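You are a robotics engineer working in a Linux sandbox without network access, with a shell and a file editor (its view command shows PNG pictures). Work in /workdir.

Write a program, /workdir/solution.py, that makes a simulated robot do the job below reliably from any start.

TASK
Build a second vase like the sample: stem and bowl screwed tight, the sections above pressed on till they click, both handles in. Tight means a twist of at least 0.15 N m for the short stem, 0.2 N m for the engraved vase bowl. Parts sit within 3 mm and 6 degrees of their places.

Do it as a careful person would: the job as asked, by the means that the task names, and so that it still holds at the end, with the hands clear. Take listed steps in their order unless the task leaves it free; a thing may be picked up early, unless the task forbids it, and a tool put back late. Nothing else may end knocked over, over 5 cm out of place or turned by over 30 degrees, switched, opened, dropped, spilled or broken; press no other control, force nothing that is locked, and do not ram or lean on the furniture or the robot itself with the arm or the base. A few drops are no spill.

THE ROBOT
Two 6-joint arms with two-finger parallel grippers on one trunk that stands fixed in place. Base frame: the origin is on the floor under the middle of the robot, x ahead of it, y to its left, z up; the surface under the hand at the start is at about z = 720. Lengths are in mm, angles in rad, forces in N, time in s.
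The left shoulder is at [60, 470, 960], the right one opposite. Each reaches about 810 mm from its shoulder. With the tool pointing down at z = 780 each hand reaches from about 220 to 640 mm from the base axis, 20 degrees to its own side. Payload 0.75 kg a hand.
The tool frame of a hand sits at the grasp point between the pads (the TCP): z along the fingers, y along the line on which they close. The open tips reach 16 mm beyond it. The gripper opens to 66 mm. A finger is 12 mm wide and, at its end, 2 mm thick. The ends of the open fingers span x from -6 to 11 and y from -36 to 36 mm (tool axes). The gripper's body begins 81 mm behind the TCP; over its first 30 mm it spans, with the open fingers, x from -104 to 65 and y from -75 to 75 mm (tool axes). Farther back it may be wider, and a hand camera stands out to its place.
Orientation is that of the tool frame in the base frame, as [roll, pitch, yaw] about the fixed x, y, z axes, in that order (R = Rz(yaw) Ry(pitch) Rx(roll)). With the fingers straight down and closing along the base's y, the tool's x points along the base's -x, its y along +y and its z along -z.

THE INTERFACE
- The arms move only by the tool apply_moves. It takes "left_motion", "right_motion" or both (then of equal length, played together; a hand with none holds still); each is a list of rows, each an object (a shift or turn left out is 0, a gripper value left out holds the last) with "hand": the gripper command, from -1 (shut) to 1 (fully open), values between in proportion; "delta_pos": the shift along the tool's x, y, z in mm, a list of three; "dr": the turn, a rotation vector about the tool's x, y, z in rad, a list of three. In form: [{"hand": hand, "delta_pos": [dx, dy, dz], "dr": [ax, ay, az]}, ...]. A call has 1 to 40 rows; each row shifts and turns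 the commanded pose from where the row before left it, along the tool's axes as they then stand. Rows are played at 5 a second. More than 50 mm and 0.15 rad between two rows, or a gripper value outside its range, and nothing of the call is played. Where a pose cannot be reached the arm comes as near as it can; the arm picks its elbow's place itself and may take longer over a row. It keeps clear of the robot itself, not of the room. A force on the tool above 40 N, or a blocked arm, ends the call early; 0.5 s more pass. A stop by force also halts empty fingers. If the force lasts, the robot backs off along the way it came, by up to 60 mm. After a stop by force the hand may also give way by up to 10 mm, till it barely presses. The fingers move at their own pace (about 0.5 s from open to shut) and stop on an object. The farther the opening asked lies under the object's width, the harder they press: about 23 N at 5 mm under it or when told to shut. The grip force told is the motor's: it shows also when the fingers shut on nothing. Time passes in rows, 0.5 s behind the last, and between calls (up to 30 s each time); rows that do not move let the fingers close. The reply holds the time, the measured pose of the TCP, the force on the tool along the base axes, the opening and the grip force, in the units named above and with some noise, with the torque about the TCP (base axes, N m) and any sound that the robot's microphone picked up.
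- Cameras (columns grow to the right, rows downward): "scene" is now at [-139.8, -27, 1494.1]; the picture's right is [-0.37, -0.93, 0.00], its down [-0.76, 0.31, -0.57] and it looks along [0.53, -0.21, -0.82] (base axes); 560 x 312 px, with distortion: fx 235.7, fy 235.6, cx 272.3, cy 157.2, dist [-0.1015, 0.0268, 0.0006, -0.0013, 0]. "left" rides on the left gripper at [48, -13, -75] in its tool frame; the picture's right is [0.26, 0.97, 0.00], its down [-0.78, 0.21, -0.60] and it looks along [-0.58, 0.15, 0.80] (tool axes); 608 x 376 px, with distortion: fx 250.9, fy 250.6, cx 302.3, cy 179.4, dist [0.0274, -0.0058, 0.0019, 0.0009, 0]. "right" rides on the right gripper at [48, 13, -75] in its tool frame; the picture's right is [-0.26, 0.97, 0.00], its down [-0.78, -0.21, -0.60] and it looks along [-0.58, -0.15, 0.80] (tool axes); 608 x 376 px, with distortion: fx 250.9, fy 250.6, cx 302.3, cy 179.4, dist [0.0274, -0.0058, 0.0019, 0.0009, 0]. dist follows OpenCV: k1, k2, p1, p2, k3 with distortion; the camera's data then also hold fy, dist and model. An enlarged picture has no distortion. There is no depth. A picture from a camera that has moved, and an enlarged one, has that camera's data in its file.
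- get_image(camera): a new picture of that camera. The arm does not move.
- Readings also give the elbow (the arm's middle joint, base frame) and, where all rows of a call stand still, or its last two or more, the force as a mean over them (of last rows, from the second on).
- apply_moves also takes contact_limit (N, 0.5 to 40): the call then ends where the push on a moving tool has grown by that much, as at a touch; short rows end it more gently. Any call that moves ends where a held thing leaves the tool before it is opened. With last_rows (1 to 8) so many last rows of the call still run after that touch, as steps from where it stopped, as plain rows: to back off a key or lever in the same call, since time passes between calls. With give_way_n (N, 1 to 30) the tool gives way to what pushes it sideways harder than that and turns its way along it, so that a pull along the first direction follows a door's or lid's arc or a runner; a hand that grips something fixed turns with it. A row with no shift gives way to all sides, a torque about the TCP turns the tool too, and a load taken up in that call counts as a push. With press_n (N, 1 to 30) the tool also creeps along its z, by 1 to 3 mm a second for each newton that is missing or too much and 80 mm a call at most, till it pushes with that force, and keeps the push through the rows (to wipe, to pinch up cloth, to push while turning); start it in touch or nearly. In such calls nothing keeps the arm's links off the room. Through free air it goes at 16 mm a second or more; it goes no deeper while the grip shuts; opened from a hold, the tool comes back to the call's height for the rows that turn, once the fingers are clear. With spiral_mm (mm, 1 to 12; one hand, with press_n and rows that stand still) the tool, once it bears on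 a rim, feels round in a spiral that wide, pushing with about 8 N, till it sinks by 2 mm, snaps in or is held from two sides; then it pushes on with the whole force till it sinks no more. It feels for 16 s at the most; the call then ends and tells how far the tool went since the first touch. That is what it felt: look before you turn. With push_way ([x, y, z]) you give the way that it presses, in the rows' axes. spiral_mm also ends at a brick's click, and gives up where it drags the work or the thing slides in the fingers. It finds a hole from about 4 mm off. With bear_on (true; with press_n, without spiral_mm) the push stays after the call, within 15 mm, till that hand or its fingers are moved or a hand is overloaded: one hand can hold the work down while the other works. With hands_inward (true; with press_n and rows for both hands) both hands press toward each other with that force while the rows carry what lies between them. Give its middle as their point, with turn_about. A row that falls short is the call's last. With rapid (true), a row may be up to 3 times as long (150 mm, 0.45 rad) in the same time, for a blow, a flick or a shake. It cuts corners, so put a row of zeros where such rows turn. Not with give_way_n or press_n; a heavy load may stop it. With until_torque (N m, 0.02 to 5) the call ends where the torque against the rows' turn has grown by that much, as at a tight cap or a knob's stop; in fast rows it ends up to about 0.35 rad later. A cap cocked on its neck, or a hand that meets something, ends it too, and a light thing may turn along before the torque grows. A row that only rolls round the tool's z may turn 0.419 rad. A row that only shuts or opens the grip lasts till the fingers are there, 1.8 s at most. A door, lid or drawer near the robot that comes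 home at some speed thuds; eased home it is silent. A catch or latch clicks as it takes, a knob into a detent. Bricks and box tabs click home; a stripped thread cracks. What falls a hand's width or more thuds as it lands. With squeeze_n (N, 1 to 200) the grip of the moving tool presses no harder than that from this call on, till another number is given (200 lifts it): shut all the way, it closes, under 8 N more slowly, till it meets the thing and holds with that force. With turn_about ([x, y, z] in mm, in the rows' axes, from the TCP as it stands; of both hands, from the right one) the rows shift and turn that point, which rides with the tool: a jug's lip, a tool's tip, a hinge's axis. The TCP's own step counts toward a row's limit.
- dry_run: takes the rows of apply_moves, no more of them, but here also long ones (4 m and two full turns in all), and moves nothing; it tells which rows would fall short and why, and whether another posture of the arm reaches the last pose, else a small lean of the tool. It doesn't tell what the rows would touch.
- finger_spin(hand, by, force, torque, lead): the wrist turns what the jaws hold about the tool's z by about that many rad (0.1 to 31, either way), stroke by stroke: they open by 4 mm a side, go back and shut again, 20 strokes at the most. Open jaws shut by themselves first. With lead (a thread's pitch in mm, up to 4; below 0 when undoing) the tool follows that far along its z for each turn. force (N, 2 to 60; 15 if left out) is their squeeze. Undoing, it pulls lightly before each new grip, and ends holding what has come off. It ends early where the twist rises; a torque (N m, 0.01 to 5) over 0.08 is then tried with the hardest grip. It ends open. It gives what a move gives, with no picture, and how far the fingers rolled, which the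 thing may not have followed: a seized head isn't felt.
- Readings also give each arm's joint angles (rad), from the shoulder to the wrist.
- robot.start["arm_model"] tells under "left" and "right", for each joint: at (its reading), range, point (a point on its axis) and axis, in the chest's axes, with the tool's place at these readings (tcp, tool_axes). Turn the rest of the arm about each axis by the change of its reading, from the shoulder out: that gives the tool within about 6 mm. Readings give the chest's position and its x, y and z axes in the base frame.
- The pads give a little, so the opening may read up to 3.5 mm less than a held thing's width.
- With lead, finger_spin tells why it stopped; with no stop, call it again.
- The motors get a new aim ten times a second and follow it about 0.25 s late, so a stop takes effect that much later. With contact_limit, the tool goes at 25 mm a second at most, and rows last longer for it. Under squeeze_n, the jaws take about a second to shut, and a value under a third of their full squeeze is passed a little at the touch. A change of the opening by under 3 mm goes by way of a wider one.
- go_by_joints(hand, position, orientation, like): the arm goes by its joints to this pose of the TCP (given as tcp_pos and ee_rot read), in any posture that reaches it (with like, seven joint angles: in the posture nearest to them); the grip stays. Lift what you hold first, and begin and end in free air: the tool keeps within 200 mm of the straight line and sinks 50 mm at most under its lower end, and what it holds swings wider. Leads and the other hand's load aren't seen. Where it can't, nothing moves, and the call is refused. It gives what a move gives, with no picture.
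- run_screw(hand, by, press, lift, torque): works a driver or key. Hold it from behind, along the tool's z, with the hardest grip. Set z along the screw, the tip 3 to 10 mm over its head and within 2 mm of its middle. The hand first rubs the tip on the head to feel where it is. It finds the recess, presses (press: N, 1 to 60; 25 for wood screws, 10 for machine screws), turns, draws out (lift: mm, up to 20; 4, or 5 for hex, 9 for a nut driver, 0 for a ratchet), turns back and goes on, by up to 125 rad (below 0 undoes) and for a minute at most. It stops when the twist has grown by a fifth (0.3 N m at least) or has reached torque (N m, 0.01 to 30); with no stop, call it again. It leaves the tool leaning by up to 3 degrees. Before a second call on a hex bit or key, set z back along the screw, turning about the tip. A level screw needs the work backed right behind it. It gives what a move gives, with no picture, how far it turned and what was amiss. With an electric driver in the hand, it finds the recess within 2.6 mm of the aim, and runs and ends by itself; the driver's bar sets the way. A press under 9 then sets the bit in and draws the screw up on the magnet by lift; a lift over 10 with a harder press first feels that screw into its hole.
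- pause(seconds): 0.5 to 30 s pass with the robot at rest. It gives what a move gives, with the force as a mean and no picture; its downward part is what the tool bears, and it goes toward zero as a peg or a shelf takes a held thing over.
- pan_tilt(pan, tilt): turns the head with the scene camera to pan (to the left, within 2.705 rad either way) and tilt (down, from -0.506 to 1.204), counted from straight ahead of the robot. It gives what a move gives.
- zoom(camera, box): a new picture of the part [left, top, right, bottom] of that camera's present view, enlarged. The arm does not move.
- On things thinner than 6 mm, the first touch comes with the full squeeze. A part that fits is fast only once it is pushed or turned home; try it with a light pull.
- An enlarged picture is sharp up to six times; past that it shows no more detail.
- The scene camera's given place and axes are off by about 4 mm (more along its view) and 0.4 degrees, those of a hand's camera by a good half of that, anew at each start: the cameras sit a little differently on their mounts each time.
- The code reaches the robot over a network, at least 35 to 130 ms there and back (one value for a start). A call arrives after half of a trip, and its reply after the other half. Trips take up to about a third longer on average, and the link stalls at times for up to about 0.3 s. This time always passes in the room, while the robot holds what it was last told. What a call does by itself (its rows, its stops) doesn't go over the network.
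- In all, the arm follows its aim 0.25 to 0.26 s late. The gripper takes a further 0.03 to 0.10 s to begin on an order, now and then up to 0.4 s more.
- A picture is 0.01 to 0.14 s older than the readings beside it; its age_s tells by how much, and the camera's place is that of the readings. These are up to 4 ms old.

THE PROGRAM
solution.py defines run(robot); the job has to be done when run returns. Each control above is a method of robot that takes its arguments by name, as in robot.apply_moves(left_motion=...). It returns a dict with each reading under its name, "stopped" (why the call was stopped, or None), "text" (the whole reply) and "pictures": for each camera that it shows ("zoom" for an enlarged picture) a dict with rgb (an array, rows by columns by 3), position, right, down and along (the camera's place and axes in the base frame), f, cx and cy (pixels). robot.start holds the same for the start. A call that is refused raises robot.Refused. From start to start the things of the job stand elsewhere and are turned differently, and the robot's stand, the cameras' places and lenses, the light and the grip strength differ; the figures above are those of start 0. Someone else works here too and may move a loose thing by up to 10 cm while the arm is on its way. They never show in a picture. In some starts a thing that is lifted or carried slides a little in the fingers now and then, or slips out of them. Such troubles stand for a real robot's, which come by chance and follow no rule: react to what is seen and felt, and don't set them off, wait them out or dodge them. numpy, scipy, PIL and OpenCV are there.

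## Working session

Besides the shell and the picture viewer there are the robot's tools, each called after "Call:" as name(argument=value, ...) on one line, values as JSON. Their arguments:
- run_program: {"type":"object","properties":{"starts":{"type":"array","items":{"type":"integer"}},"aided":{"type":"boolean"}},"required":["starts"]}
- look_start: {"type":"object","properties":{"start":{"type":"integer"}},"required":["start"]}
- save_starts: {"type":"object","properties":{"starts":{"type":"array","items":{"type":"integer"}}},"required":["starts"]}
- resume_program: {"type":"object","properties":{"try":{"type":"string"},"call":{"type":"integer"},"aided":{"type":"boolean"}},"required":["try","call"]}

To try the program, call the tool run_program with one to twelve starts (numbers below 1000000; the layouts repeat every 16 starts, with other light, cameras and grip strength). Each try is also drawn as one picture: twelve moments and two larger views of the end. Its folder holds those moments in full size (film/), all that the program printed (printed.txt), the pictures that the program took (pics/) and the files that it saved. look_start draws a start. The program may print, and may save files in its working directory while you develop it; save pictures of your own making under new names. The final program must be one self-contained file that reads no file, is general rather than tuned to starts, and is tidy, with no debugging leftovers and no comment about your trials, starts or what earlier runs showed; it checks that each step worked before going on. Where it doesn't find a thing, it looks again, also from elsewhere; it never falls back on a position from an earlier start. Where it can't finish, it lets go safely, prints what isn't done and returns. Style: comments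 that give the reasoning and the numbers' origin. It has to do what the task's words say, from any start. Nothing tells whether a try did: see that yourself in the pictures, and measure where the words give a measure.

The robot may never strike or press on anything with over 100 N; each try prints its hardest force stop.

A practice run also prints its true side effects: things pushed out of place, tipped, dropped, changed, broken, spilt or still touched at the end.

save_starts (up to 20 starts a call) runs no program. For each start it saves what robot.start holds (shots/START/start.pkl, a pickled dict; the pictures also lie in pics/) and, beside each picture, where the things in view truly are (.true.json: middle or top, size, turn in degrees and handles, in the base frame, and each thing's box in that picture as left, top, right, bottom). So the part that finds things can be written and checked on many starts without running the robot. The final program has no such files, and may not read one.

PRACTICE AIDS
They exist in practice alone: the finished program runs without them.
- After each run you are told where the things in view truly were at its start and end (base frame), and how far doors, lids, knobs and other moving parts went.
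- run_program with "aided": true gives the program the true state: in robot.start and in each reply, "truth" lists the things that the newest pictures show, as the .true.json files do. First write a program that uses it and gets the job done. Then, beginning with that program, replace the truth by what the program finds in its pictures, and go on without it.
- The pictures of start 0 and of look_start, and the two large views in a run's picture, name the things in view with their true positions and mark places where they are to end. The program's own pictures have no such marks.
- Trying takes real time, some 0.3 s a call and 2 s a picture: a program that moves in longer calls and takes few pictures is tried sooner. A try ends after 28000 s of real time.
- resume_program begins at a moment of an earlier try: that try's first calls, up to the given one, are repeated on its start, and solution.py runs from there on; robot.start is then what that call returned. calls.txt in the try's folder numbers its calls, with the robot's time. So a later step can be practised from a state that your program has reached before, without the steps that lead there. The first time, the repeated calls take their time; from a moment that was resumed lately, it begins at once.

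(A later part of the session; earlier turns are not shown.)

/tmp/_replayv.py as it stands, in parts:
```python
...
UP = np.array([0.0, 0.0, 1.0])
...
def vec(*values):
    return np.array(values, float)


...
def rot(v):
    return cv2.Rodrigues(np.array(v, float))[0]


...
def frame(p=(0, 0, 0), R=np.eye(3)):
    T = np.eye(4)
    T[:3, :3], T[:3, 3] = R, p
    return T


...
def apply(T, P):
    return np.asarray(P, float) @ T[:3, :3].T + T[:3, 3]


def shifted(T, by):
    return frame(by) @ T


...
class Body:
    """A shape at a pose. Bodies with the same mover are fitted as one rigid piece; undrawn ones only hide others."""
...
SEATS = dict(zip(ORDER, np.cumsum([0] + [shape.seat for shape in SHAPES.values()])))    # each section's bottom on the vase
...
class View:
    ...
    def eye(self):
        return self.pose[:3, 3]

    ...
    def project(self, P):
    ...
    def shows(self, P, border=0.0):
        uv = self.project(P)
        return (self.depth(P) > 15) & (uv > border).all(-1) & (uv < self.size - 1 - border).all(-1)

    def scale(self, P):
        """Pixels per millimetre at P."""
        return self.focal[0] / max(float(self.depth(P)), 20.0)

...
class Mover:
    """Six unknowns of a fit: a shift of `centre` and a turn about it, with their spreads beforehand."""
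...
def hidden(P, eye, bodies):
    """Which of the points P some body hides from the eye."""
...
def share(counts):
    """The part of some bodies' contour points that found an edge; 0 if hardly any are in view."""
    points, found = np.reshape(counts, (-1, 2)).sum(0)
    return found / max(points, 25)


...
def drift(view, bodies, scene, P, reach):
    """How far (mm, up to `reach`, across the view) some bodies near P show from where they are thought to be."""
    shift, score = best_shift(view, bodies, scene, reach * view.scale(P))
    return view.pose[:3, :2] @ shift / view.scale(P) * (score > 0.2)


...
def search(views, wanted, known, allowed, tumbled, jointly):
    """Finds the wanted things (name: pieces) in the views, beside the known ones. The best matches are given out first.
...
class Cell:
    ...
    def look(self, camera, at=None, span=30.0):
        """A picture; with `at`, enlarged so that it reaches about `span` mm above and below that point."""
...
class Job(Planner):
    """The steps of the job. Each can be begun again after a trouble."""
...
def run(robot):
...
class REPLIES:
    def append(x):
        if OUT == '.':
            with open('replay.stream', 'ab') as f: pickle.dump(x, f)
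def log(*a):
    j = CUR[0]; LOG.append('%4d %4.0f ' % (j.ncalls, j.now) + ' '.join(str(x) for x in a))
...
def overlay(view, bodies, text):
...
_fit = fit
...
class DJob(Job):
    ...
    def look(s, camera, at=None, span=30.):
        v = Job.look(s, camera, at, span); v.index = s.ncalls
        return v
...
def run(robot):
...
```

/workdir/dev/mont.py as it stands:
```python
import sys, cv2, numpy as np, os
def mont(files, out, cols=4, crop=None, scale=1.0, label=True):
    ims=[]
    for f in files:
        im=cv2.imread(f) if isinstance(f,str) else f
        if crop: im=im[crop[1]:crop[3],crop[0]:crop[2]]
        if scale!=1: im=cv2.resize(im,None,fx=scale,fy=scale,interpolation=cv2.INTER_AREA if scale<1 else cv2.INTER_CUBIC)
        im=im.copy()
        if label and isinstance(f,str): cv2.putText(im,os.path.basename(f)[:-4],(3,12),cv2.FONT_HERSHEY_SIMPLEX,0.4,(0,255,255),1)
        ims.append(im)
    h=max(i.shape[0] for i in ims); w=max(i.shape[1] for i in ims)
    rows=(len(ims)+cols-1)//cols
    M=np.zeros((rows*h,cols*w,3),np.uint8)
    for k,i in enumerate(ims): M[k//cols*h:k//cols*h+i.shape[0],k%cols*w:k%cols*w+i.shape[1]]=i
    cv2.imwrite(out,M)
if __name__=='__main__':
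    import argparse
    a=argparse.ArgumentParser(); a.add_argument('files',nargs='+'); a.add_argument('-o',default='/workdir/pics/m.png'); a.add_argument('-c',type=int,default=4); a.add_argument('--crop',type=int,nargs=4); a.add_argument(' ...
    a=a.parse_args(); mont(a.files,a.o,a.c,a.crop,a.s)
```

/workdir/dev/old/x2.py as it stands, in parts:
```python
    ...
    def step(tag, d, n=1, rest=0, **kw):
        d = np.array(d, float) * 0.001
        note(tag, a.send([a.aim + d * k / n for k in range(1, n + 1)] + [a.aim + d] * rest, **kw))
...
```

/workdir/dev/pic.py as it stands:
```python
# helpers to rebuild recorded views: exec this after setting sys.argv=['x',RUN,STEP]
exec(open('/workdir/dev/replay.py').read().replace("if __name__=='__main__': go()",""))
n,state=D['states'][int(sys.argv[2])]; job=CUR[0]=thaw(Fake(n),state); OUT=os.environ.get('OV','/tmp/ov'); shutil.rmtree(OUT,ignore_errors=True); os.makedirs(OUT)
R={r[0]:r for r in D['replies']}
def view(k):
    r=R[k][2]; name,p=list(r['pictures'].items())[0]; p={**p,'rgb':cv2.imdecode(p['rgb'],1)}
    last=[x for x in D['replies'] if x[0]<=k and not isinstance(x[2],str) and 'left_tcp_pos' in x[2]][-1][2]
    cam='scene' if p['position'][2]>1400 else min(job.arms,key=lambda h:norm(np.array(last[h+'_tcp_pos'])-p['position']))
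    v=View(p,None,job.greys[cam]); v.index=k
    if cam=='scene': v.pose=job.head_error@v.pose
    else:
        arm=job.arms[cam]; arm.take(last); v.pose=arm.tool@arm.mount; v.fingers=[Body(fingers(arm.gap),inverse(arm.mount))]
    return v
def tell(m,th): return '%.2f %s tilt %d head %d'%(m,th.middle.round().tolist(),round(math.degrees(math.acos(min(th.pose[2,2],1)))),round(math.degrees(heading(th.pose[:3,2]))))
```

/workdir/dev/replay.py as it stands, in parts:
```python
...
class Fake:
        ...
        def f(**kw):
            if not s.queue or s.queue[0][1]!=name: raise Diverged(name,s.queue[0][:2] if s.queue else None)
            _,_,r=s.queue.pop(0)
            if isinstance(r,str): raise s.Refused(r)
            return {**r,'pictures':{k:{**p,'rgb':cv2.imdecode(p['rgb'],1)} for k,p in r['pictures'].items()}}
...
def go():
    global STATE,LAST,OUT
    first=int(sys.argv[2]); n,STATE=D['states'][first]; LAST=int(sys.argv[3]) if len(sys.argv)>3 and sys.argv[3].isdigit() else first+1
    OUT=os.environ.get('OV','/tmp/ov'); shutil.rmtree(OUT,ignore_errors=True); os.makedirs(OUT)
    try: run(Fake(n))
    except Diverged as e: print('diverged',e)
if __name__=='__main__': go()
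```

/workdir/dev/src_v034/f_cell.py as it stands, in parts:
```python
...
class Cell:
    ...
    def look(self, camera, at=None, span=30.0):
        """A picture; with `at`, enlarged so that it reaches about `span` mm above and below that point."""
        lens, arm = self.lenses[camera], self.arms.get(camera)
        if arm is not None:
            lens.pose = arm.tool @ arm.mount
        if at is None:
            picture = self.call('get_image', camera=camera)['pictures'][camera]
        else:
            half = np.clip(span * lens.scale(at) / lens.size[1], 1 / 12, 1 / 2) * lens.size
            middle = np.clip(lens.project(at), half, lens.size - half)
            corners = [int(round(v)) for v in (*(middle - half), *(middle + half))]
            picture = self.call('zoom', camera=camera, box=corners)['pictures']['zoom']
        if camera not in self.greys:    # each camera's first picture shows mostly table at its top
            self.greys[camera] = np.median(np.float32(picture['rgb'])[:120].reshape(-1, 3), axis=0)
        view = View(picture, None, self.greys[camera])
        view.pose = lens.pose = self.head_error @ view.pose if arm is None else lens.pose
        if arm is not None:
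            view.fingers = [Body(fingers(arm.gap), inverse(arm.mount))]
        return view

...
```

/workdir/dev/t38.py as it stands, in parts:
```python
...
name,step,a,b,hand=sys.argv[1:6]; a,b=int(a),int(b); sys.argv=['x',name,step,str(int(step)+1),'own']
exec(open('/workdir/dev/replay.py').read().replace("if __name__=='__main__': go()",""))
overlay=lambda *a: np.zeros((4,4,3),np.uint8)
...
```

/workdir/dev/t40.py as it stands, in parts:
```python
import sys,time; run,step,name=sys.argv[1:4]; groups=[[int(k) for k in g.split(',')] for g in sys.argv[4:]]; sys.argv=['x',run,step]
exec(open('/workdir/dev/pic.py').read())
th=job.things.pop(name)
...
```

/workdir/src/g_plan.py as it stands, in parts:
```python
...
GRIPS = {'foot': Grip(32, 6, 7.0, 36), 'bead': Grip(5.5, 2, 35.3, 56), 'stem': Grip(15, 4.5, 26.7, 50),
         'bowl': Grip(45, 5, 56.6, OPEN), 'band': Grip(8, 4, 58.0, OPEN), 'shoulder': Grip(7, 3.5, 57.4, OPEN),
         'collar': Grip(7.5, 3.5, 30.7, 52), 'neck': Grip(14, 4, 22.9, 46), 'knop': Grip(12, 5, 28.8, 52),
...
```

View /workdir/pics/m.png

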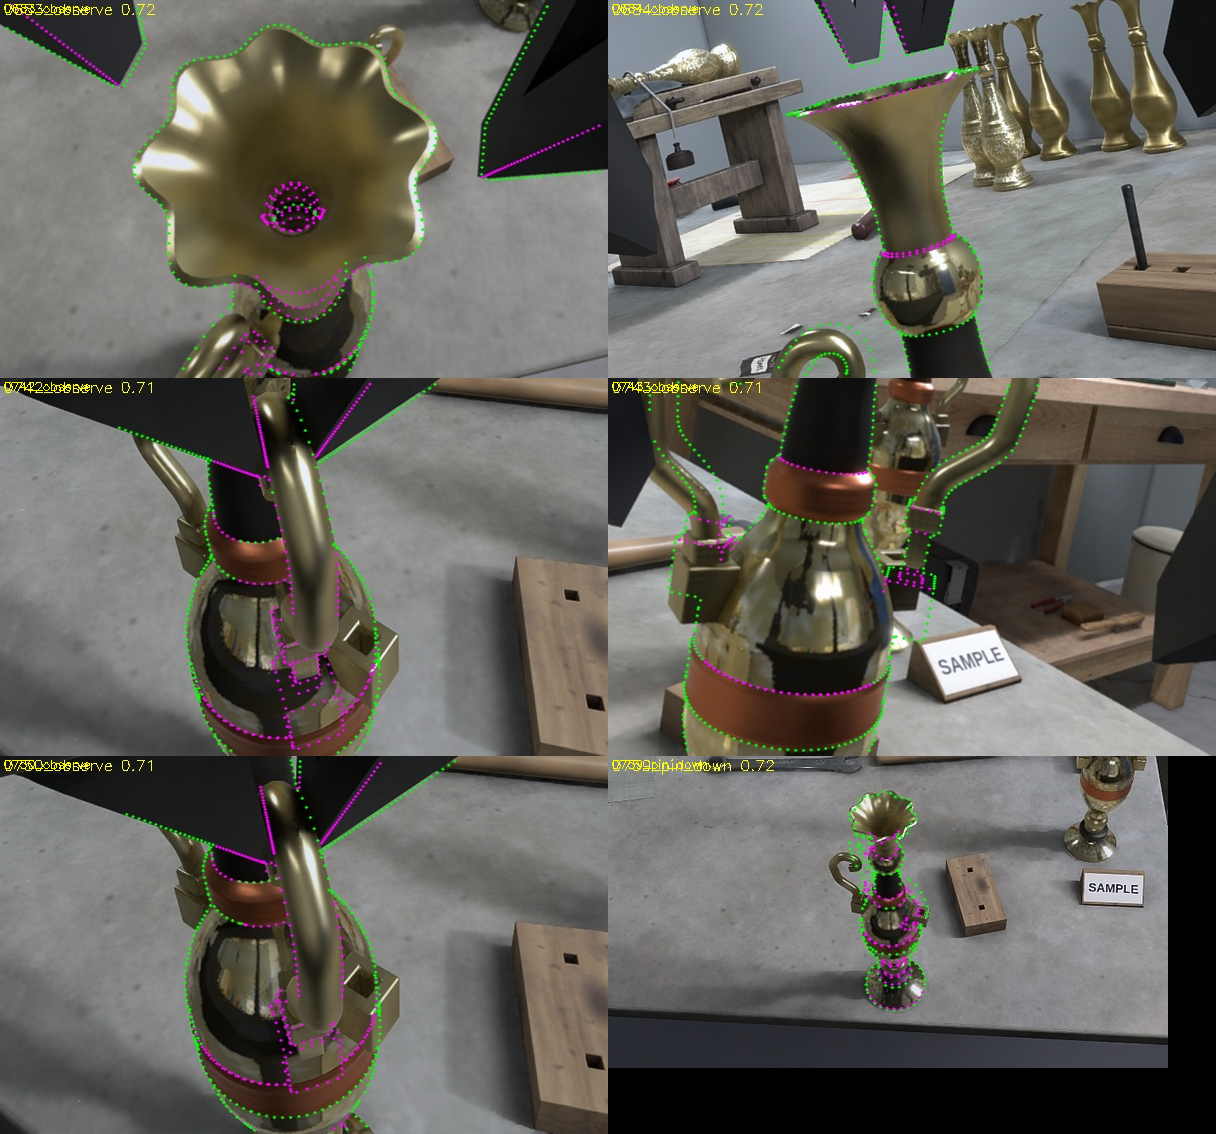

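```bash
cd /workdir; export OMP_NUM_THREADS=1 OPENBLAS_NUM_THREADS=1; grep -H "lug error" runs/03[0-6]*/log.txt | awk '{printf "%s %s %s; ", substr($1,6,11), $2, $NF} END {print ""}' | fold -w 200; cat > dev/t41.py <<'EOF'
# t41.py RUN STEP: replays a step and shows the lug_error score curves
import sys
exec(open('/workdir/dev/replay.py').read().replace("if __name__=='__main__': go()",""))
def lug(self):
    vase, P = self.vase, apply(self.vase.pose, UP * (SEATS['shoulder'] + 35))
    view = self.look('right', P, 70)
    view.pose = shifted(view.pose, -drift(view, vase.bodies(), vase.bodies(), P, 12))
    fits = []
    for angle in np.arange(-15, 16) * 0.2:
        mover, bodies = Mover(P, 2, (0.01, 0.01, 0.1)), []
        for shape, place in vase.pieces:
            bodies.append(Body(shape, vase.pose @ frame(R=rot(UP * angle)) @ place, mover, shape.fold in (1, 2)))
        c=_fit([(view, None)], bodies, (3, 1.5, 1))
        fits.append((share(c) - 0.01 * abs(angle), angle + mover.x[5], c.sum(0),bodies))
    print(view.index,' '.join('%.2f:%.2f(%d)'%(f[1],f[0],f[2][0]) for f in fits[10:21]))
    best=max(fits,key=lambda f:f[0])
    cv2.imwrite('/tmp/lug%s_%d.jpg'%(sys.argv[1][-2:],view.index),overlay(view,best[3],'%.2f'%best[1]))
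    return best[1]
Job.lug_error=lug
go()
EOF
(OV=/tmp/ov1 python3 dev/t41.py 036_start53 14 15 own | tail -4) & (OV=/tmp/ov2 python3 dev/t41.py 036_start50 14 15 own | tail -4); wait; python3 dev/mont.py /tmp/lug*.jpg -c 2 -s 1
```

```text
031_start0/ 806 0.02; 031_start1/ 775 0.02; 031_start11 831 0.05; 031_start14 675 0.33; 031_start14 693 0.04; 031_start2/ 730 0.32; 031_start2/ 748 0.19; 031_start6/ 657 0.30; 031_start6/ 674 -0.00; 0
31_start7/ 649 0.28; 031_start8/ 940 0.12; 032_start12 935 0.44; 032_start12 952 0.04; 032_start33 812 0.03; 032_start38 782 0.44; 032_start38 799 0.19; 032_start39 639 0.48; 032_start39 657 0.02; 032
_start41 732 0.17; 032_start46 696 0.44; 032_start46 712 0.21; 032_start8/ 728 0.05; 032_start8/ 885 0.01; 032_start8/ 934 0.03; 036_start48 678 0.17; 036_start48 804 -0.20; 036_start48 872 0.48; 036_
start48 888 0.11; 036_start49 911 -0.35; 036_start49 964 1.72; 036_start49 2322 0.20; 036_start49 2470 1.40; 036_start49 2500 -0.97; 036_start49 2535 0.40; 036_start49 2698 0.19; 036_start50 650 0.20;
 036_start50 745 -0.20; 036_start52 746 0.02; 036_start52 806 0.28; 036_start53 600 0.16; 036_start53 696 -0.40; 036_start54 685 0.72; 036_start54 704 0.12; 036_start54 792 0.19; 036_start58 720 0.41;
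 036_start58 736 0.02; 036_start61 719 0.04; 
696 -1.01:0.23(148) -0.74:0.45(87) -0.55:0.81(49) -0.40:0.97(36) -0.13:0.93(45) 0.05:0.82(79) 0.21:0.90(129) 0.32:0.44(168) 0.56:0.31(201) 0.76:0.25(210) 0.95:0.15(208)
stopped
 754 1512 END real 17 cpu 16
745 -0.96:0.26(143) -0.70:0.54(92) -0.55:0.79(45) -0.40:1.00(35) -0.20:1.00(35) 0.05:0.82(87) 0.21:0.84(137) 0.34:0.40(158) 0.55:0.31(189) 0.73:0.29(203) 1.02:0.20(205)
856 add_handle (2,) Trouble: the part does not come to rest over its place
stopped
 924 1812 END real 25 cpu 24
```

View /workdir/pics/m.png

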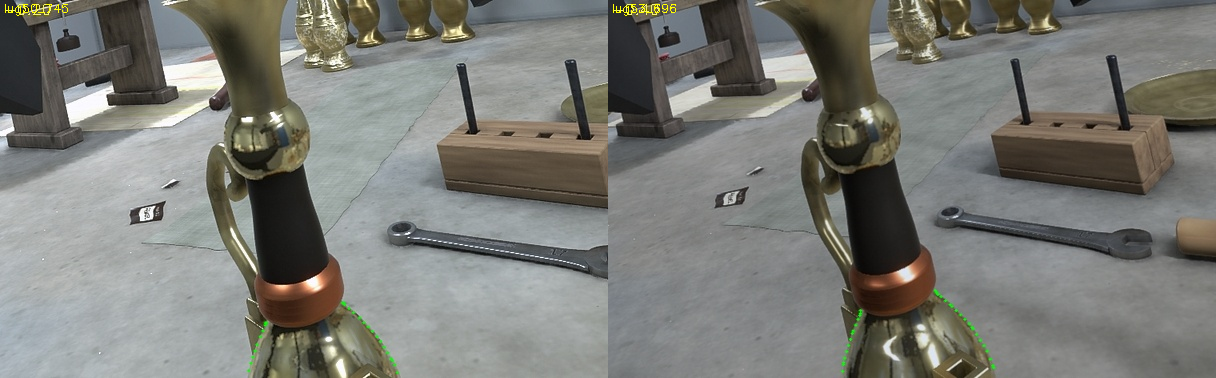

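```bash
cd /workdir; for r in 56 58 61 63; do echo "=== $r"; grep -n -A60 "DROP 1[01]\|hand lost its load" runs/036_start$r/log.txt | grep  "DROP\|TROUBLE\|joint\|seek found \[(\|examine\|take\|on top" | cut -c1-170 | head -14; done; ls runs/036_start56 runs/036_start56/film; ls runs/036_start56/pics | tail -3
```

```text
=== 56
292: 592 1093  DROP 10 [397. -29. 761.] vase [351. 118. 725.]
293- 594 1097  TROUBLE dropped on purpose _dropping < go < come_over < insert < add_handle < logged
300- 602 1107    on top set() match 0.01
323- 650 1420    on top set() match 0.01
347- 702 1766    on top set() match 0.01
=== 58
366: 749 1498  DROP 11 [266. -27. 753.] vase [343. 139. 722.]
367- 751 1503  TROUBLE dropped on purpose _dropping < go < come_over < insert < add_handle < logged
373- 759 1514    on top set() match 0.00
376- 765 1581    seek found [('handle', [300.0, -69.0, 725.0], 'tilt 91')] missing []
377- 765 1581   examine handle {}
378- 769 1600    joint 2 views 0.71@91 0.25@77 0.17@109 0.16@85 0.15@123 0.15@93 0.15@88
386- 777 1635    on top set() match 0.02
388- 781 1686    seek found [('handle', [300.0, -71.0, 724.0], 'tilt 91')] missing []
389- 781 1686   examine handle {}
390- 781 1686  TROUBLE no hand gets at the handle make_room < add_handle < logged
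396- 788 1703    on top set() match -0.00
404- 804 1830    seek found [('handle', [298.0, -68.0, 725.0], 'tilt 89')] missing []
405- 804 1830   examine handle {}
406- 809 1862    joint 2 views 0.78@91 0.41@82 0.40@88 0.35@104 0.26@81 0.24@81 0.23@106
=== 61
325: 753 1440  DROP 11 [305. -90. 776.] vase [324.  72. 722.]
326- 755 1444  TROUBLE dropped on purpose _dropping < go < come_over < insert < add_handle < logged
333- 762 1453    on top set() match 0.01
357- 812 1818    on top set() match 0.02
381- 855 2100    on top set() match 0.01
=== 63
248: 543 1101  TROUBLE the left hand lost its load play < send < follow < retreat < rise < take
255- 552 1110    seek found [('knop', [325.0, 246.0, 734.0], 'tilt 0')] missing []
256- 552 1110   examine knop {'centre': [327.0, 245.0, 734.0], 'yaw': -164.0, 'tilt': 0}
257- 559 1136    joint 3 views 0.75@0 0.54@125 0.52@128 0.51@123 0.50@124 0.46@131 0.45@121
258- 559 1136    seek found [('knop', [327.0, 244.0, 736.0], 'tilt 0')] missing []
259- 559 1136   take knop left lean -0.00 cost 0.3
277- 596 1203   take mouth left lean -0.00 cost 0.3
296- 637 1270   take handle right lean 0.55 cost 1.1
304: 650 1305  DROP 10 [274. -99. 777.] vase [281.  57. 723.]
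305- 652 1310  TROUBLE dropped on purpose _dropping < go < come_over < insert < add_handle < logged
312- 659 1318    on top set() match 0.00
336- 713 1645    on top set() match 0.00
359- 759 1925    on top set() match 0.00
runs/036_start56:
calls.txt
film
film.png
log.txt
pics
printed.txt
replay.pkl
replay.stream
solution.py

runs/036_start56/film:
00_0s.png
01_79s.png
02_178s.png
03_303s.png
04_472s.png
05_731s.png
06_1144s.png
07_1420s.png
08_1766s.png
09_2208s.png
10_2906s.png
11_3472s.png
994_left.png
999_right.json
999_right.png
```

```bash
cd /workdir; export OMP_NUM_THREADS=1 OPENBLAS_NUM_THREADS=1; cat > dev/t42.py <<'EOF'
# t42.py RUN STEP FROM TO X Y: crops of the recorded views that show a place
import sys; run,step=sys.argv[1:3]; a,b,x,y=map(int,sys.argv[3:7]); sys.argv=['x',run,step]
exec(open('/workdir/dev/pic.py').read())
P=vec(x,y,735); out=[]
for k in range(a,b):
    if k in R and R[k][1] in ('zoom','get_image'):
        v=view(k)
        if v.shows(P,25) and not hidden(P[None],v.eye,v.screens)[0]: out.append((v.scale(P),k,v))
out.sort(key=lambda o:-o[0]); print([(round(s,2),k,int(v.eye[2])) for s,k,v in out])
heads=[o for o in out if o[2].eye[2]>1400][:1]; ims=[]
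for s,k,v in heads+[o for o in out if o[2].eye[2]<1400][:2]:
    uv=v.project(P); h=85*s; M=np.array([[200/h,0,200-uv[0]*200/h],[0,200/h,170-uv[1]*200/h]])
    im=cv2.warpAffine(np.clip(v.rgb,0,255).astype(np.uint8)[:,:,::-1],M,(400,340),flags=cv2.INTER_CUBIC); im=np.ascontiguousarray(im); cv2.putText(im,'%s %d'%(run[-2:],k),(3,14),0,0.5,(0,255,255),1); ims.append(im)
while len(ims)<3: ims.append(0*ims[0])
cv2.imwrite('/tmp/crop%s.png'%run[-2:],np.hstack(ims))
EOF
(OV=/tmp/ov1 python3 dev/t42.py 036_start56 13 594 700 394 -133; OV=/tmp/ov1 python3 dev/t42.py 036_start58 14 751 810 304 -63) & (OV=/tmp/ov2 python3 dev/t42.py 036_start61 14 755 850 289 -266;  OV=/tmp/ov2 python3 dev/t42.py 036_start63 13 652 760 290 -172); wait; python3 -c "
import cv2,numpy as np
cv2.imwrite('pics/m.png',np.vstack([cv2.imread('/tmp/crop%d.png'%k) for k in (56,58,61,63)]))"
```

```text
[(np.float64(1.17), 661, 1015), (np.float64(1.17), 654, 973), (np.float64(0.98), 604, 984), (np.float64(0.98), 599, 1497), (np.float64(0.98), 647, 1497), (np.float64(0.98), 699, 1497), (np.float64(0.97), 632, 982), (np.float64(0.94), 601, 1497), (np.float64(0.94), 649, 1497), (np.float64(0.93), 606, 985), (np.float64(0.91), 608, 980), (np.float64(0.83), 659, 980), (np.float64(0.81), 656, 990), (np.float64(0.8), 639, 1049), (np.float64(0.75), 612, 986), (np.float64(0.72), 688, 1001), (np.float64(0.65), 667, 983), (np.float64(0.61), 675, 972), (np.float64(0.54), 664, 1018)]
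[(np.float64(1.14), 817, 987), (np.float64(1.01), 761, 1500), (np.float64(1.01), 811, 1500), (np.float64(0.99), 775, 1007), (np.float64(0.99), 768, 995), (np.float64(0.95), 771, 982), (np.float64(0.92), 814, 991), (np.float64(0.89), 820, 977), (np.float64(0.88), 764, 986), (np.float64(0.63), 781, 993), (np.float64(0.58), 805, 1060), (np.float64(0.48), 837, 1056), (np.float64(0.48), 797, 980), (np.float64(0.48), 843, 997), (np.float64(0.44), 785, 970), (np.float64(0.42), 839, 1040)]
[(np.float64(2.67), 767, 937), (np.float64(2.67), 806, 942), (np.float64(2.62), 809, 990), (np.float64(2.61), 769, 972), (np.float64(1.13), 792, 977), (np.float64(1.05), 756, 1499), (np.float64(1.05), 774, 1499), (np.float64(1.05), 785, 1499), (np.float64(1.0), 794, 1005), (np.float64(0.99), 758, 1499), (np.float64(0.99), 776, 1499), (np.float64(0.99), 787, 1499), (np.float64(0.98), 790, 980), (np.float64(0.97), 796, 986), (np.float64(0.97), 804, 989), (np.float64(0.97), 761, 983), (np.float64(0.85), 781, 975), (np.float64(0.83), 779, 1003), (np.float64(0.67), 800, 984)]
[(np.float64(1.12), 719, 980), (np.float64(1.06), 715, 981), (np.float64(1.05), 656, 1503), (np.float64(1.05), 710, 1503), (np.float64(1.05), 756, 1503), (np.float64(1.01), 658, 1503), (np.float64(1.01), 712, 1503), (np.float64(1.01), 758, 1503), (np.float64(1.01), 663, 982), (np.float64(0.98), 717, 998), (np.float64(0.97), 661, 995), (np.float64(0.95), 706, 1023), (np.float64(0.93), 665, 994), (np.float64(0.92), 740, 996), (np.float64(0.82), 699, 1004), (np.float64(0.82), 726, 989), (np.float64(0.8), 731, 1005), (np.float64(0.75), 679, 1023), (np.float64(0.63), 734, 1036), (np.float64(0.58), 750, 1033), (np.float64(0.56), 752, 1027), (np.float64(0.55), 673, 995), (np.float64(0.52), 690, 1001), (np.float64(0.52), 724, 976), (np.float64(0.5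), 693, 1006)]Traceback (most recent call last):
  File "/workdir/dev/t42.py", line 13, in <module>
    im=cv2.warpAffine(np.clip(v.rgb,0,255).astype(np.uint8)[:,:,::-1],M,(400,340),flags=cv2.INTER_CUBIC); im=np.ascontiguousarray(im); cv2.putText(im,'%s %d'%(run[-2:],k),(3,14),0,0.5,(0,255,255),1); ims.append(im)
                                                                                                                                                               ~~~^^^^^
TypeError: 'function' object is not subscriptable
Traceback (most recent call last):
  File "/workdir/dev/t42.py", line 13, in <module>
    im=cv2.warpAffine(np.clip(v.rgb,0,255).astype(np.uint8)[:,:,::-1],M,(400,340),flags=cv2.INTER_CUBIC); im=np.ascontiguousarray(im); cv2.putText(im,'%s %d'%(run[-2:],k),(3,14),0,0.5,(0,255,255),1); ims.append(im)
                                                                                                                                                               ~~~^^^^^
TypeError: 'function' object is not subscriptable
Traceback (most recent call last):
  File "/workdir/dev/t42.py", line 13, in <module>
    im=cv2.warpAffine(np.clip(v.rgb,0,255).astype(np.uint8)[:,:,::-1],M,(400,340),flags=cv2.INTER_CUBIC); im=np.ascontiguousarray(im); cv2.putText(im,'%s %d'%(run[-2:],k),(3,14),0,0.5,(0,255,255),1); ims.append(im)
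                                                                                                                                                               ~~~^^^^^
TypeError: 'function' object is not subscriptable
Traceback (most recent call last):
  File "/workdir/dev/t42.py", line 13, in <module>
    im=cv2.warpAffine(np.clip(v.rgb,0,255).astype(np.uint8)[:,:,::-1],M,(400,340),flags=cv2.INTER_CUBIC); im=np.ascontiguousarray(im); cv2.putText(im,'%s %d'%(run[-2:],k),(3,14),0,0.5,(0,255,255),1); ims.append(im)
                                                                                                                                                               ~~~^^^^^
TypeError: 'function' object is not subscriptable
[ WARN:0@0.014] global loadsave.cpp:275 findDecoder imread_('/tmp/crop56.png'): can't open/read file: check file path/integrity
[ WARN:0@0.014] global loadsave.cpp:275 findDecoder imread_('/tmp/crop58.png'): can't open/read file: check file path/integrity
[ WARN:0@0.014] global loadsave.cpp:275 findDecoder imread_('/tmp/crop61.png'): can't open/read file: check file path/integrity
[ WARN:0@0.014] global loadsave.cpp:275 findDecoder imread_('/tmp/crop63.png'): can't open/read file: check file path/integrity
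Traceback (most recent call last):
  File "<string>", line 3, in <module>
    cv2.imwrite('pics/m.png',np.vstack([cv2.imread('/tmp/crop%d.png'%k) for k in (56,58,61,63)]))
    ~~~~~~~~~~~^^^^^^^^^^^^^^^^^^^^^^^^^^^^^^^^^^^^^^^^^^^^^^^^^^^^^^^^^^^^^^^^^^^^^^^^^^^^^^^^^^
cv2.error: OpenCV(4.12.0) :-1: error: (-5:Bad argument) in function 'imwrite'
> Overload resolution failed:
>  - img data type = object is not supported
>  - Expected Ptr<cv::UMat> for argument 'img'
```

View /workdir/pics/m.png

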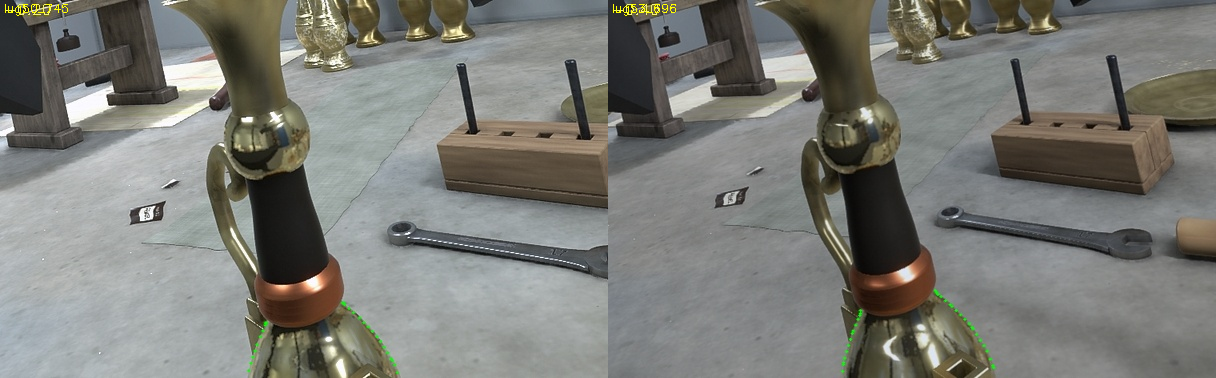

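```bash
cd /workdir; export OMP_NUM_THREADS=1 OPENBLAS_NUM_THREADS=1; sed -i 's/run\[-2:\]/RUN[-2:]/g; s/run,step=/RUN,step=/; s/\[.x.,run,step\]/["x",RUN,step]/; s/; print(\[(round.*$//' dev/t42.py
(OV=/tmp/ov1 python3 dev/t42.py 036_start56 13 594 700 394 -133; OV=/tmp/ov1 python3 dev/t42.py 036_start58 14 751 810 304 -63) & (OV=/tmp/ov2 python3 dev/t42.py 036_start61 14 755 850 289 -266;  OV=/tmp/ov2 python3 dev/t42.py 036_start63 13 652 760 290 -172); wait; python3 -c "
import cv2,numpy as np
cv2.imwrite('pics/m.png',np.vstack([cv2.imread('/tmp/crop%d.png'%k) for k in (56,58,61,63)]))"
```

```text
(no output)
```

View /workdir/pics/m.png

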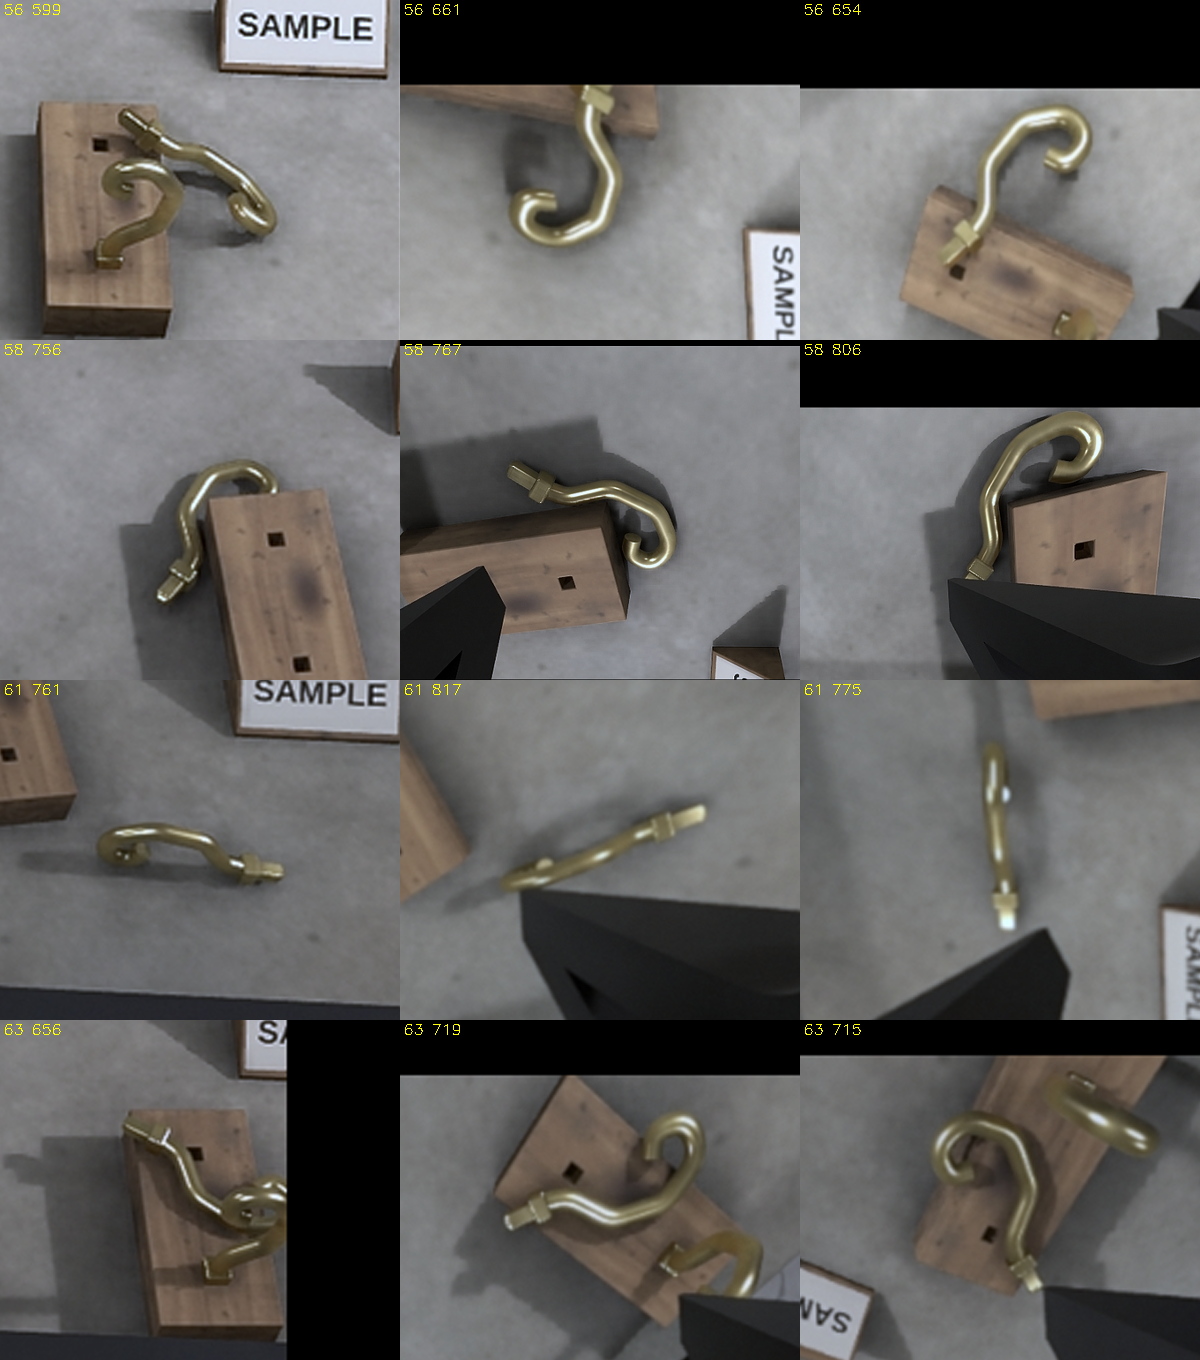

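```bash
cd /workdir; python3 - <<'EOF'
import glob,re,collections
runs=0; out=[]; per=collections.Counter()
for f in sorted(glob.glob('runs/0[23]*/log.txt')):
    L=open(f).read().split('\n')
    if not any('STEP 0 ' in l for l in L): continue
    steps=[int(re.search(r'STEP (\d+)',l).group(1)) for l in L if ' STEP ' in l]
    runs+=1; step=None; n=0
    for i,l in enumerate(L):
        if ' STEP ' in l: step=l.split('STEP ')[1].split(' real')[0]
        if 'TROUBLE' in l and ('lost its load' in l or 'left the tool' in l):
            where=l.split('load ')[-1] if 'lost its load' in l else l.split('measured one ')[-1]
            sk=[x for x in L[max(i-4,0):i] if 'skim' in x]
            out.append((f[5:16],max(steps),step,where.replace('play < send < follow < ','')[:50],sk[-1].split('skim')[1] if sk else '')); n+=1
    per[n]+=1
print(runs,per)
for o in out: print(*o,sep=' | ')
EOF
```

```text
51 Counter({0: 34, 1: 11, 2: 5, 3: 1})
028_start0/ | 16 | 9 put on the collar | travel < go < come_over | 
028_start0/ | 16 | 14 put in the second handle | travel < go < put | 
029_start10 | 16 | 8 put on the shoulder | travel < go < come_over | 
029_start11 | 9 | 9 put on the collar | travel < go < come_over | 
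029_start6/ | 3 | 3 put on the stem | travel < go < come_over | 
029_start9/ | 16 | 9 put on the collar | travel < go < come_over | 
031_start0/ | 16 | 1 prepare the site | travel < go < put |  72 load height 9 max 47 end 45
031_start1/ | 14 | 3 put on the stem | travel < go < come_over |  53 load height 15 max 67 end 65
031_start1/ | 14 | 14 put in the second handle | glide < rise < draw_handle | 
031_start11 | 16 | 14 put in the second handle | play < orbit < orbit < turn_vase < add_handle < lo | 
031_start2/ | 16 | 14 put in the second handle | play < orbit < orbit < turn_vase < add_handle < lo | 
032_start36 | 1 | 1 prepare the site | travel < go < put |  39 load height 1 max 74 end 45
032_start38 | 16 | 5 put on the bowl | retreat < rise < take | 
032_start45 | 13 | 8 put on the shoulder | travel < go < come_over |  70 load height 18 max 165 end 158
032_start45 | 13 | 12 put on the mouth | travel < go < come_over |  51 load height 20 max 280 end 274
036_start49 | 14 | 2 put on the bead | travel < _dropping < go |  88 load height 17 max 59 end 45
036_start49 | 14 | 14 put in the second handle | play < send < press < press < leave_top < turn_vas | 
036_start51 | 2 | 2 put on the bead | travel < _dropping < go |  39 load height 14 max 73 end 65
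036_start52 | 16 | 1 prepare the site | travel < _dropping < go |  33 load height 6 max 74 end 45
036_start54 | 14 | 5 put on the bowl | travel < _dropping < go |  91 load height 20 max 100 end 95
036_start54 | 14 | 13 put in the first handle | travel < _dropping < go |  114 load height 39 max 179 end 179
036_start54 | 14 | 14 put in the second handle | _dropping < go < come_over |  98 load height 40 max 180 end 180
036_start63 | 13 | 11 put on the knop | _dropping < go < come_over |  83 load height 20 max 253 end 252
036_start63 | 13 | 11 put on the knop | retreat < rise < take | 
```

```bash
cd /workdir; python3 - <<'EOF'
import glob,re,collections
for f in sorted(glob.glob('runs/03[1-6]*/log.txt')):
    L=open(f).read().split('\n')
    idx=[i for i,l in enumerate(L) if ' STEP ' in l]+[len(L)]
    for a,b in zip(idx,idx[1:]):
        blk=L[a:b]; step=L[a].split('STEP ')[1].split(' real')[0]
        ev=[l for l in blk if ' DROP ' in l or 'TROUBLE' in l and 'lost its load' in l]
        if ev and 'handle' not in step:
            tr=[l.split('TROUBLE ')[1][:28] for l in blk if 'TROUBLE' in l and 'on purpose' not in l and 'lost its' not in l]
            found=[re.search(r"seek found \[\((.*?)\)\]",l).group(1) for l in blk if "seek found [(" in l]
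            print(f[5:16],step[:20],'OK' if b<len(L) else 'END', 'nat' if 'lost' in ev[0] else ev[0].split('DROP')[1].strip(),'|',found[-1][:50] if found else '','|',dict(collections.Counter(tr)))
EOF
```

```text
031_start0/ 3 put on the stem OK stem [465. -74. 758.] [ 0.59 -0.58  0.56] | 'stem', [456.0, -108.0, 734.0], 'tilt 100' | {}
031_start0/ 7 put on the band OK band [391. -29. 765.] [-0.8  -0.07  0.6 ] | 'band', [443.0, -45.0, 733.0], 'tilt 0' | {}
031_start0/ 11 put on the knop OK knop [435.  15. 752.] [-0.12 -0.85  0.51] | 'knop', [439.0, 31.0, 735.0], 'tilt 0' | {}
031_start12 10 put on the neck OK neck [329. 209. 756.] [0.58 0.53 0.62] | 'neck', [337.0, 204.0, 731.0], 'tilt 93' | {}
031_start12 11 put on the knop END knop [343. 224. 755.] [0.37 0.72 0.59] | 'knop', [336.0, 211.0, 730.0], 'tilt 123' | {'the part does not come to re': 1, 'something is in the way of t': 5}
031_start15 7 put on the band OK band |  | {}
031_start15 9 put on the collar OK collar [428. 158. 750.] [0.48 0.61 0.62] | 'collar', [418.0, 155.0, 728.0], 'tilt 0' | {'the collar is not where it w': 1}
031_start5/ 8 put on the shoulde END shoulder [292. 193. 776.] [0.67 0.48 0.57] |  | {}
031_start8/ 3 put on the stem OK stem |  | {}
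031_start8/ 8 put on the shoulde OK shoulder [387. 228. 775.] [0.68 0.51 0.53] | 'shoulder', [406.0, 255.0, 744.0], 'tilt 118' | {}
032_start0/ 3 put on the stem OK stem [453. -71. 757.] [ 0.66 -0.56  0.5 ] | 'stem', [460.0, -83.0, 735.0], 'tilt 98' | {'something is in the way of t': 1}
032_start0/ 7 put on the band END band [491.  -8. 763.] [-0.79  0.22  0.58] | 'band', [524.0, -28.0, 734.0], 'tilt 175' | {'the pictures do not show the': 2}
032_start12 10 put on the neck OK neck [317. 474. 757.] [0.59 0.55 0.59] | 'neck', [392.0, 396.0, 733.0], 'tilt 94' | {'the fingers stopped at 35 mm': 3, 'the fingers stopped at 37 mm': 1, 'the fingers stopped at 36 mm': 1}
032_start12 11 put on the knop OK knop [378. 243. 755.] [0.42 0.67 0.61] | 'knop', [367.0, 225.0, 736.0], 'tilt 0' | {}
032_start12 12 put on the mouth OK mouth [307. 360. 774.] [ 0.76 -0.28  0.59] | 'mouth', [367.0, 335.0, 746.0], 'tilt 180' | {}
032_start3/ 5 put on the bowl END bowl [ 294. -258.  772.] [0.52 0.71 0.48] | 'bowl', [641.0, 85.0, 757.0], 'tilt 139' | {}
032_start8/ 3 put on the stem OK stem |  | {}
032_start8/ 8 put on the shoulde OK shoulder [381. 272. 777.] [0.72 0.38 0.59] | 'shoulder', [335.0, 269.0, 749.0], 'tilt 0' | {}
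036_start49 8 put on the shoulde OK 5 [424. 226. 813.] vase [388. 126. 722.] | 'shoulder', [426.0, 230.0, 745.0], 'tilt 0' | {}
036_start50 7 put on the band OK 4 [397. 138. 813.] vase [322.  81. 719.] | 'band', [397.0, 138.0, 730.0], 'tilt 1' | {}
036_start56 2 put on the bead OK 1 [441.  49. 738.] vase [351. 111. 720.] | 'bead', [442.0, 49.0, 728.0], 'tilt 0' | {}
036_start58 1 prepare the site OK 0 [411. 105. 723.] vase [411. 105. 723.] | 'foot', [411.0, 104.0, 741.0], 'tilt 0' | {}
036_start58 8 put on the shoulde OK 5 [404. 228. 830.] vase [345. 140. 720.] | 'shoulder', [405.0, 228.0, 745.0], 'tilt 0' | {}
036_start63 11 put on the knop OK nat | 'knop', [327.0, 244.0, 736.0], 'tilt 0' | {'the left arm stopped: stoppe': 1}
```

```bash
cd /workdir; grep -h -A1 "examine" runs/03*/log.txt | grep -v "^--" | grep -v -A1 "examine handle" | awk '/examine/ {e=$0; next} {if (e!="") print substr(e,12,95), "|", substr($0,14,90); e=""}' | grep -v "examine handle" | sed "s/'centre': //; s/'yaw': [-0-9.]*, //" | head -50
```

```text
 examine stem {[454.0, -107.0, 733.0], 'tilt': 98} | seek found [('stem', [456.0, -108.0, 734.0], 'tilt 100')] missing []
 examine band {[441.0, -44.0, 731.0], 'tilt': 0} | seek found [('band', [443.0, -45.0, 733.0], 'tilt 0')] missing []
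 examine knop {[435.0, 31.0, 734.0], 'tilt': 0} | seek found [('knop', [439.0, 31.0, 735.0], 'tilt 0')] missing []
 examine stem {[463.0, 73.0, 733.0], 'tilt': 98} | seek found [('stem', [465.0, 70.0, 734.0], 'tilt 98')] missing []
 examine neck {[331.0, 205.0, 732.0], 'tilt': 93} | seek found [] missing ['neck']
 examine neck {[331.0, 205.0, 732.0], 'tilt': 93} | seek found [('neck', [337.0, 204.0, 731.0], 'tilt 93')] missing []
 examine knop {[331.0, 210.0, 734.0], 'tilt': 0} | seek found [('knop', [336.0, 211.0, 730.0], 'tilt 123')] missing []
 examine collar {[290.0, 123.0, 730.0], 'tilt': 0} | seek found [('collar', [290.0, 122.0, 730.0], 'tilt 0')] missing []
 examine collar {[418.0, 154.0, 730.0], 'tilt': 0} | seek found [('collar', [418.0, 155.0, 728.0], 'tilt 0')] missing []
 examine bowl {[395.0, -144.0, 743.0], 'tilt': 68} | seek found [] missing ['bowl']
 examine bowl {[395.0, -144.0, 743.0], 'tilt': 68} | seek found [] missing ['bowl']
 examine bowl {[395.0, -144.0, 743.0], 'tilt': 68} | seek found [] missing ['bowl']
 examine bowl {[395.0, -144.0, 743.0], 'tilt': 68} | seek found [] missing ['bowl']
 examine bowl {[395.0, -144.0, 743.0], 'tilt': 68} | seek found [] missing ['bowl']
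 examine bowl {[395.0, -144.0, 743.0], 'tilt': 68} | seek found [] missing ['bowl']
 examine bowl {[395.0, -144.0, 743.0], 'tilt': 68} | seek found [] missing ['bowl']
 examine stem {[340.0, 8.0, 740.0], 'tilt': 0} | seek found [('stem', [335.0, 6.0, 740.0], 'tilt 0')] missing []
 examine bowl {[506.0, -52.0, 748.0], 'tilt': 0} | ake bowl left lean 0.72 cost 2.0
 examine shoulder {[403.0, 256.0, 740.0], 'tilt': 119} | seek found [('shoulder', [406.0, 255.0, 744.0], 'tilt 118')] missing []
 examine collar {[473.0, 304.0, 730.0], 'tilt': 0} | seek found [('collar', [478.0, 302.0, 734.0], 'tilt 0')] missing []
 examine stem {[458.0, -81.0, 733.0], 'tilt': 98} | joint 3 views 0.81@98 0.59@82 0.32@94 0.28@76 0.16@1 0.15@93 0.14@100
 examine band {[521.0, -27.0, 738.0], 'tilt': 14} | joint 2 views 0.31@178 0.16@1 0.15@178 0.14@90 0.13@95 0.09@92 0.08@90
 examine band {[521.0, -27.0, 738.0], 'tilt': 14} | joint 3 views 0.21@173 0.15@2 0.13@94 0.13@1 0.09@93 0.08@87 0.08@90
 examine band {[521.0, -27.0, 738.0], 'tilt': 14} | joint 3 views 0.21@178 0.19@1 0.09@89 0.05@90 0.05@88 0.04@91 0.04@93
 examine band {[521.0, -27.0, 738.0], 'tilt': 14} | joint 2 views 0.26@175 0.26@2 0.14@87 0.09@95 0.08@96 0.07@89 0.06@86
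 examine band {[521.0, -27.0, 738.0], 'tilt': 14} | joint 3 views 0.29@178 0.25@2 0.17@0 0.08@90 0.07@93 0.07@91 0.06@91
 examine band {[521.0, -27.0, 738.0], 'tilt': 14} | joint 3 views 0.31@178 0.27@1 0.08@90 0.08@90 0.07@90 0.07@93 0.07@91
 examine band {[521.0, -27.0, 738.0], 'tilt': 14} | joint 3 views 0.28@178 0.19@1 0.08@85 0.07@91 0.07@88 0.07@90 0.06@87
 examine band {[521.0, -27.0, 738.0], 'tilt': 14} | joint 2 views 0.36@175 0.35@2 0.31@175 0.15@99 0.14@87 0.07@89 0.06@90
 examine neck {[386.0, 393.0, 732.0], 'tilt': 93} | joint 3 views 0.81@94 0.80@93 0.17@95 0.12@90 0.09@99 0.08@99 0.07@100
 examine knop {[362.0, 225.0, 734.0], 'tilt': 0} | joint 3 views 0.76@0 0.54@123 0.54@124 0.50@99 0.48@120 0.45@121 0.45@98
 examine mouth {[362.0, 335.0, 743.0], 'tilt': 180} | joint 3 views 0.82@180 0.09@72 0.07@69 0.06@71 0.06@67 0.06@72 0.06@65
 examine bowl {[332.0, -301.0, 23.0], 'tilt': 67} | joint 3 views 0.05@60 0.02@61 0.01@67 0.01@69 0.01@67 0.01@135 0.01@67
 examine bowl {[418.0, -127.0, 748.0], 'tilt': 0} | joint 3 views 0.72@0 0.09@137 0.09@63 0.09@132 0.08@138 0.08@61 0.08@65
 examine knop {[249.0, -156.0, 734.0], 'tilt': 0} | joint 3 views 0.70@0 0.62@120 0.58@135 0.56@88 0.53@142 0.50@117 0.49@107
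 examine shoulder {[316.0, 207.0, 745.0], 'tilt': 0} | joint 3 views 0.45@0 0.15@117 0.13@119 0.09@119 0.09@118 0.09@121 0.09@117
 examine neck {[410.0, 213.0, 741.0], 'tilt': 0} | joint 3 views 0.53@0 0.11@96 0.07@74 0.06@100 0.06@80 0.05@85 0.04@102
 examine mouth {[272.0, -30.0, 743.0], 'tilt': 0} | joint 3 views 0.79@0 0.08@71 0.07@69 0.06@68 0.06@70 0.06@66 0.05@68
 examine bowl {[540.0, 165.0, 748.0], 'tilt': 0} | joint 3 views 0.83@0 0.11@78 0.11@139 0.11@136 0.11@136 0.09@74 0.09@138
 examine shoulder {[330.0, 270.0, 745.0], 'tilt': 0} | joint 3 views 0.57@0 0.14@118 0.14@123 0.12@118 0.12@119 0.12@119 0.11@120
 examine foot {[394.0, -173.0, 741.0], 'tilt': 0} | joint 3 views 0.86@0 0.08@127 0.08@120 0.07@126 0.07@126 0.06@128 0.06@125
 examine bead {[566.0, -40.0, 725.0], 'tilt': 0} | joint 2 views 0.68@0 0.68@0 0.67@1 0.50@3 0.49@1 0.44@8 0.32@1
 examine shoulder {[424.0, 224.0, 745.0], 'tilt': 0} | joint 3 views 0.73@0 0.15@114 0.11@119 0.10@120 0.09@117 0.08@115 0.08@122
 examine band {[400.0, 139.0, 731.0], 'tilt': 0} | joint 3 views 0.86@1 0.43@10 0.37@8 0.31@12 0.29@176 0.24@1 0.19@163
 examine foot {[578.0, -98.0, 741.0], 'tilt': 0} | joint 2 views 0.82@0 0.17@120 0.12@121 0.12@128 0.10@126 0.06@128 0.03@128
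 examine foot {[575.0, -83.0, 741.0], 'tilt': 0} | joint 3 views 0.85@0 0.07@128 0.06@0 0.06@123 0.06@124 0.06@126 0.04@127
 examine bowl {[406.0, -37.0, 748.0], 'tilt': 0} | joint 3 views 0.59@0 0.09@140 0.09@136 0.08@138 0.08@62 0.07@136 0.06@64
 examine knop {[550.0, 111.0, 734.0], 'tilt': 0} | joint 3 views 0.37@125 0.36@126 0.34@127 0.31@125 0.29@131 0.29@123 0.29@125
 examine bead {[443.0, 43.0, 725.0], 'tilt': 0} | joint 3 views 0.49@0 0.49@0 0.48@0 0.48@0 0.48@0 0.45@0 0.08@29
 examine foot {[413.0, 106.0, 741.0], 'tilt': 0} | joint 3 views 0.76@0 0.13@128 0.10@127 0.10@127 0.06@126 0.06@124 0.06@124
```

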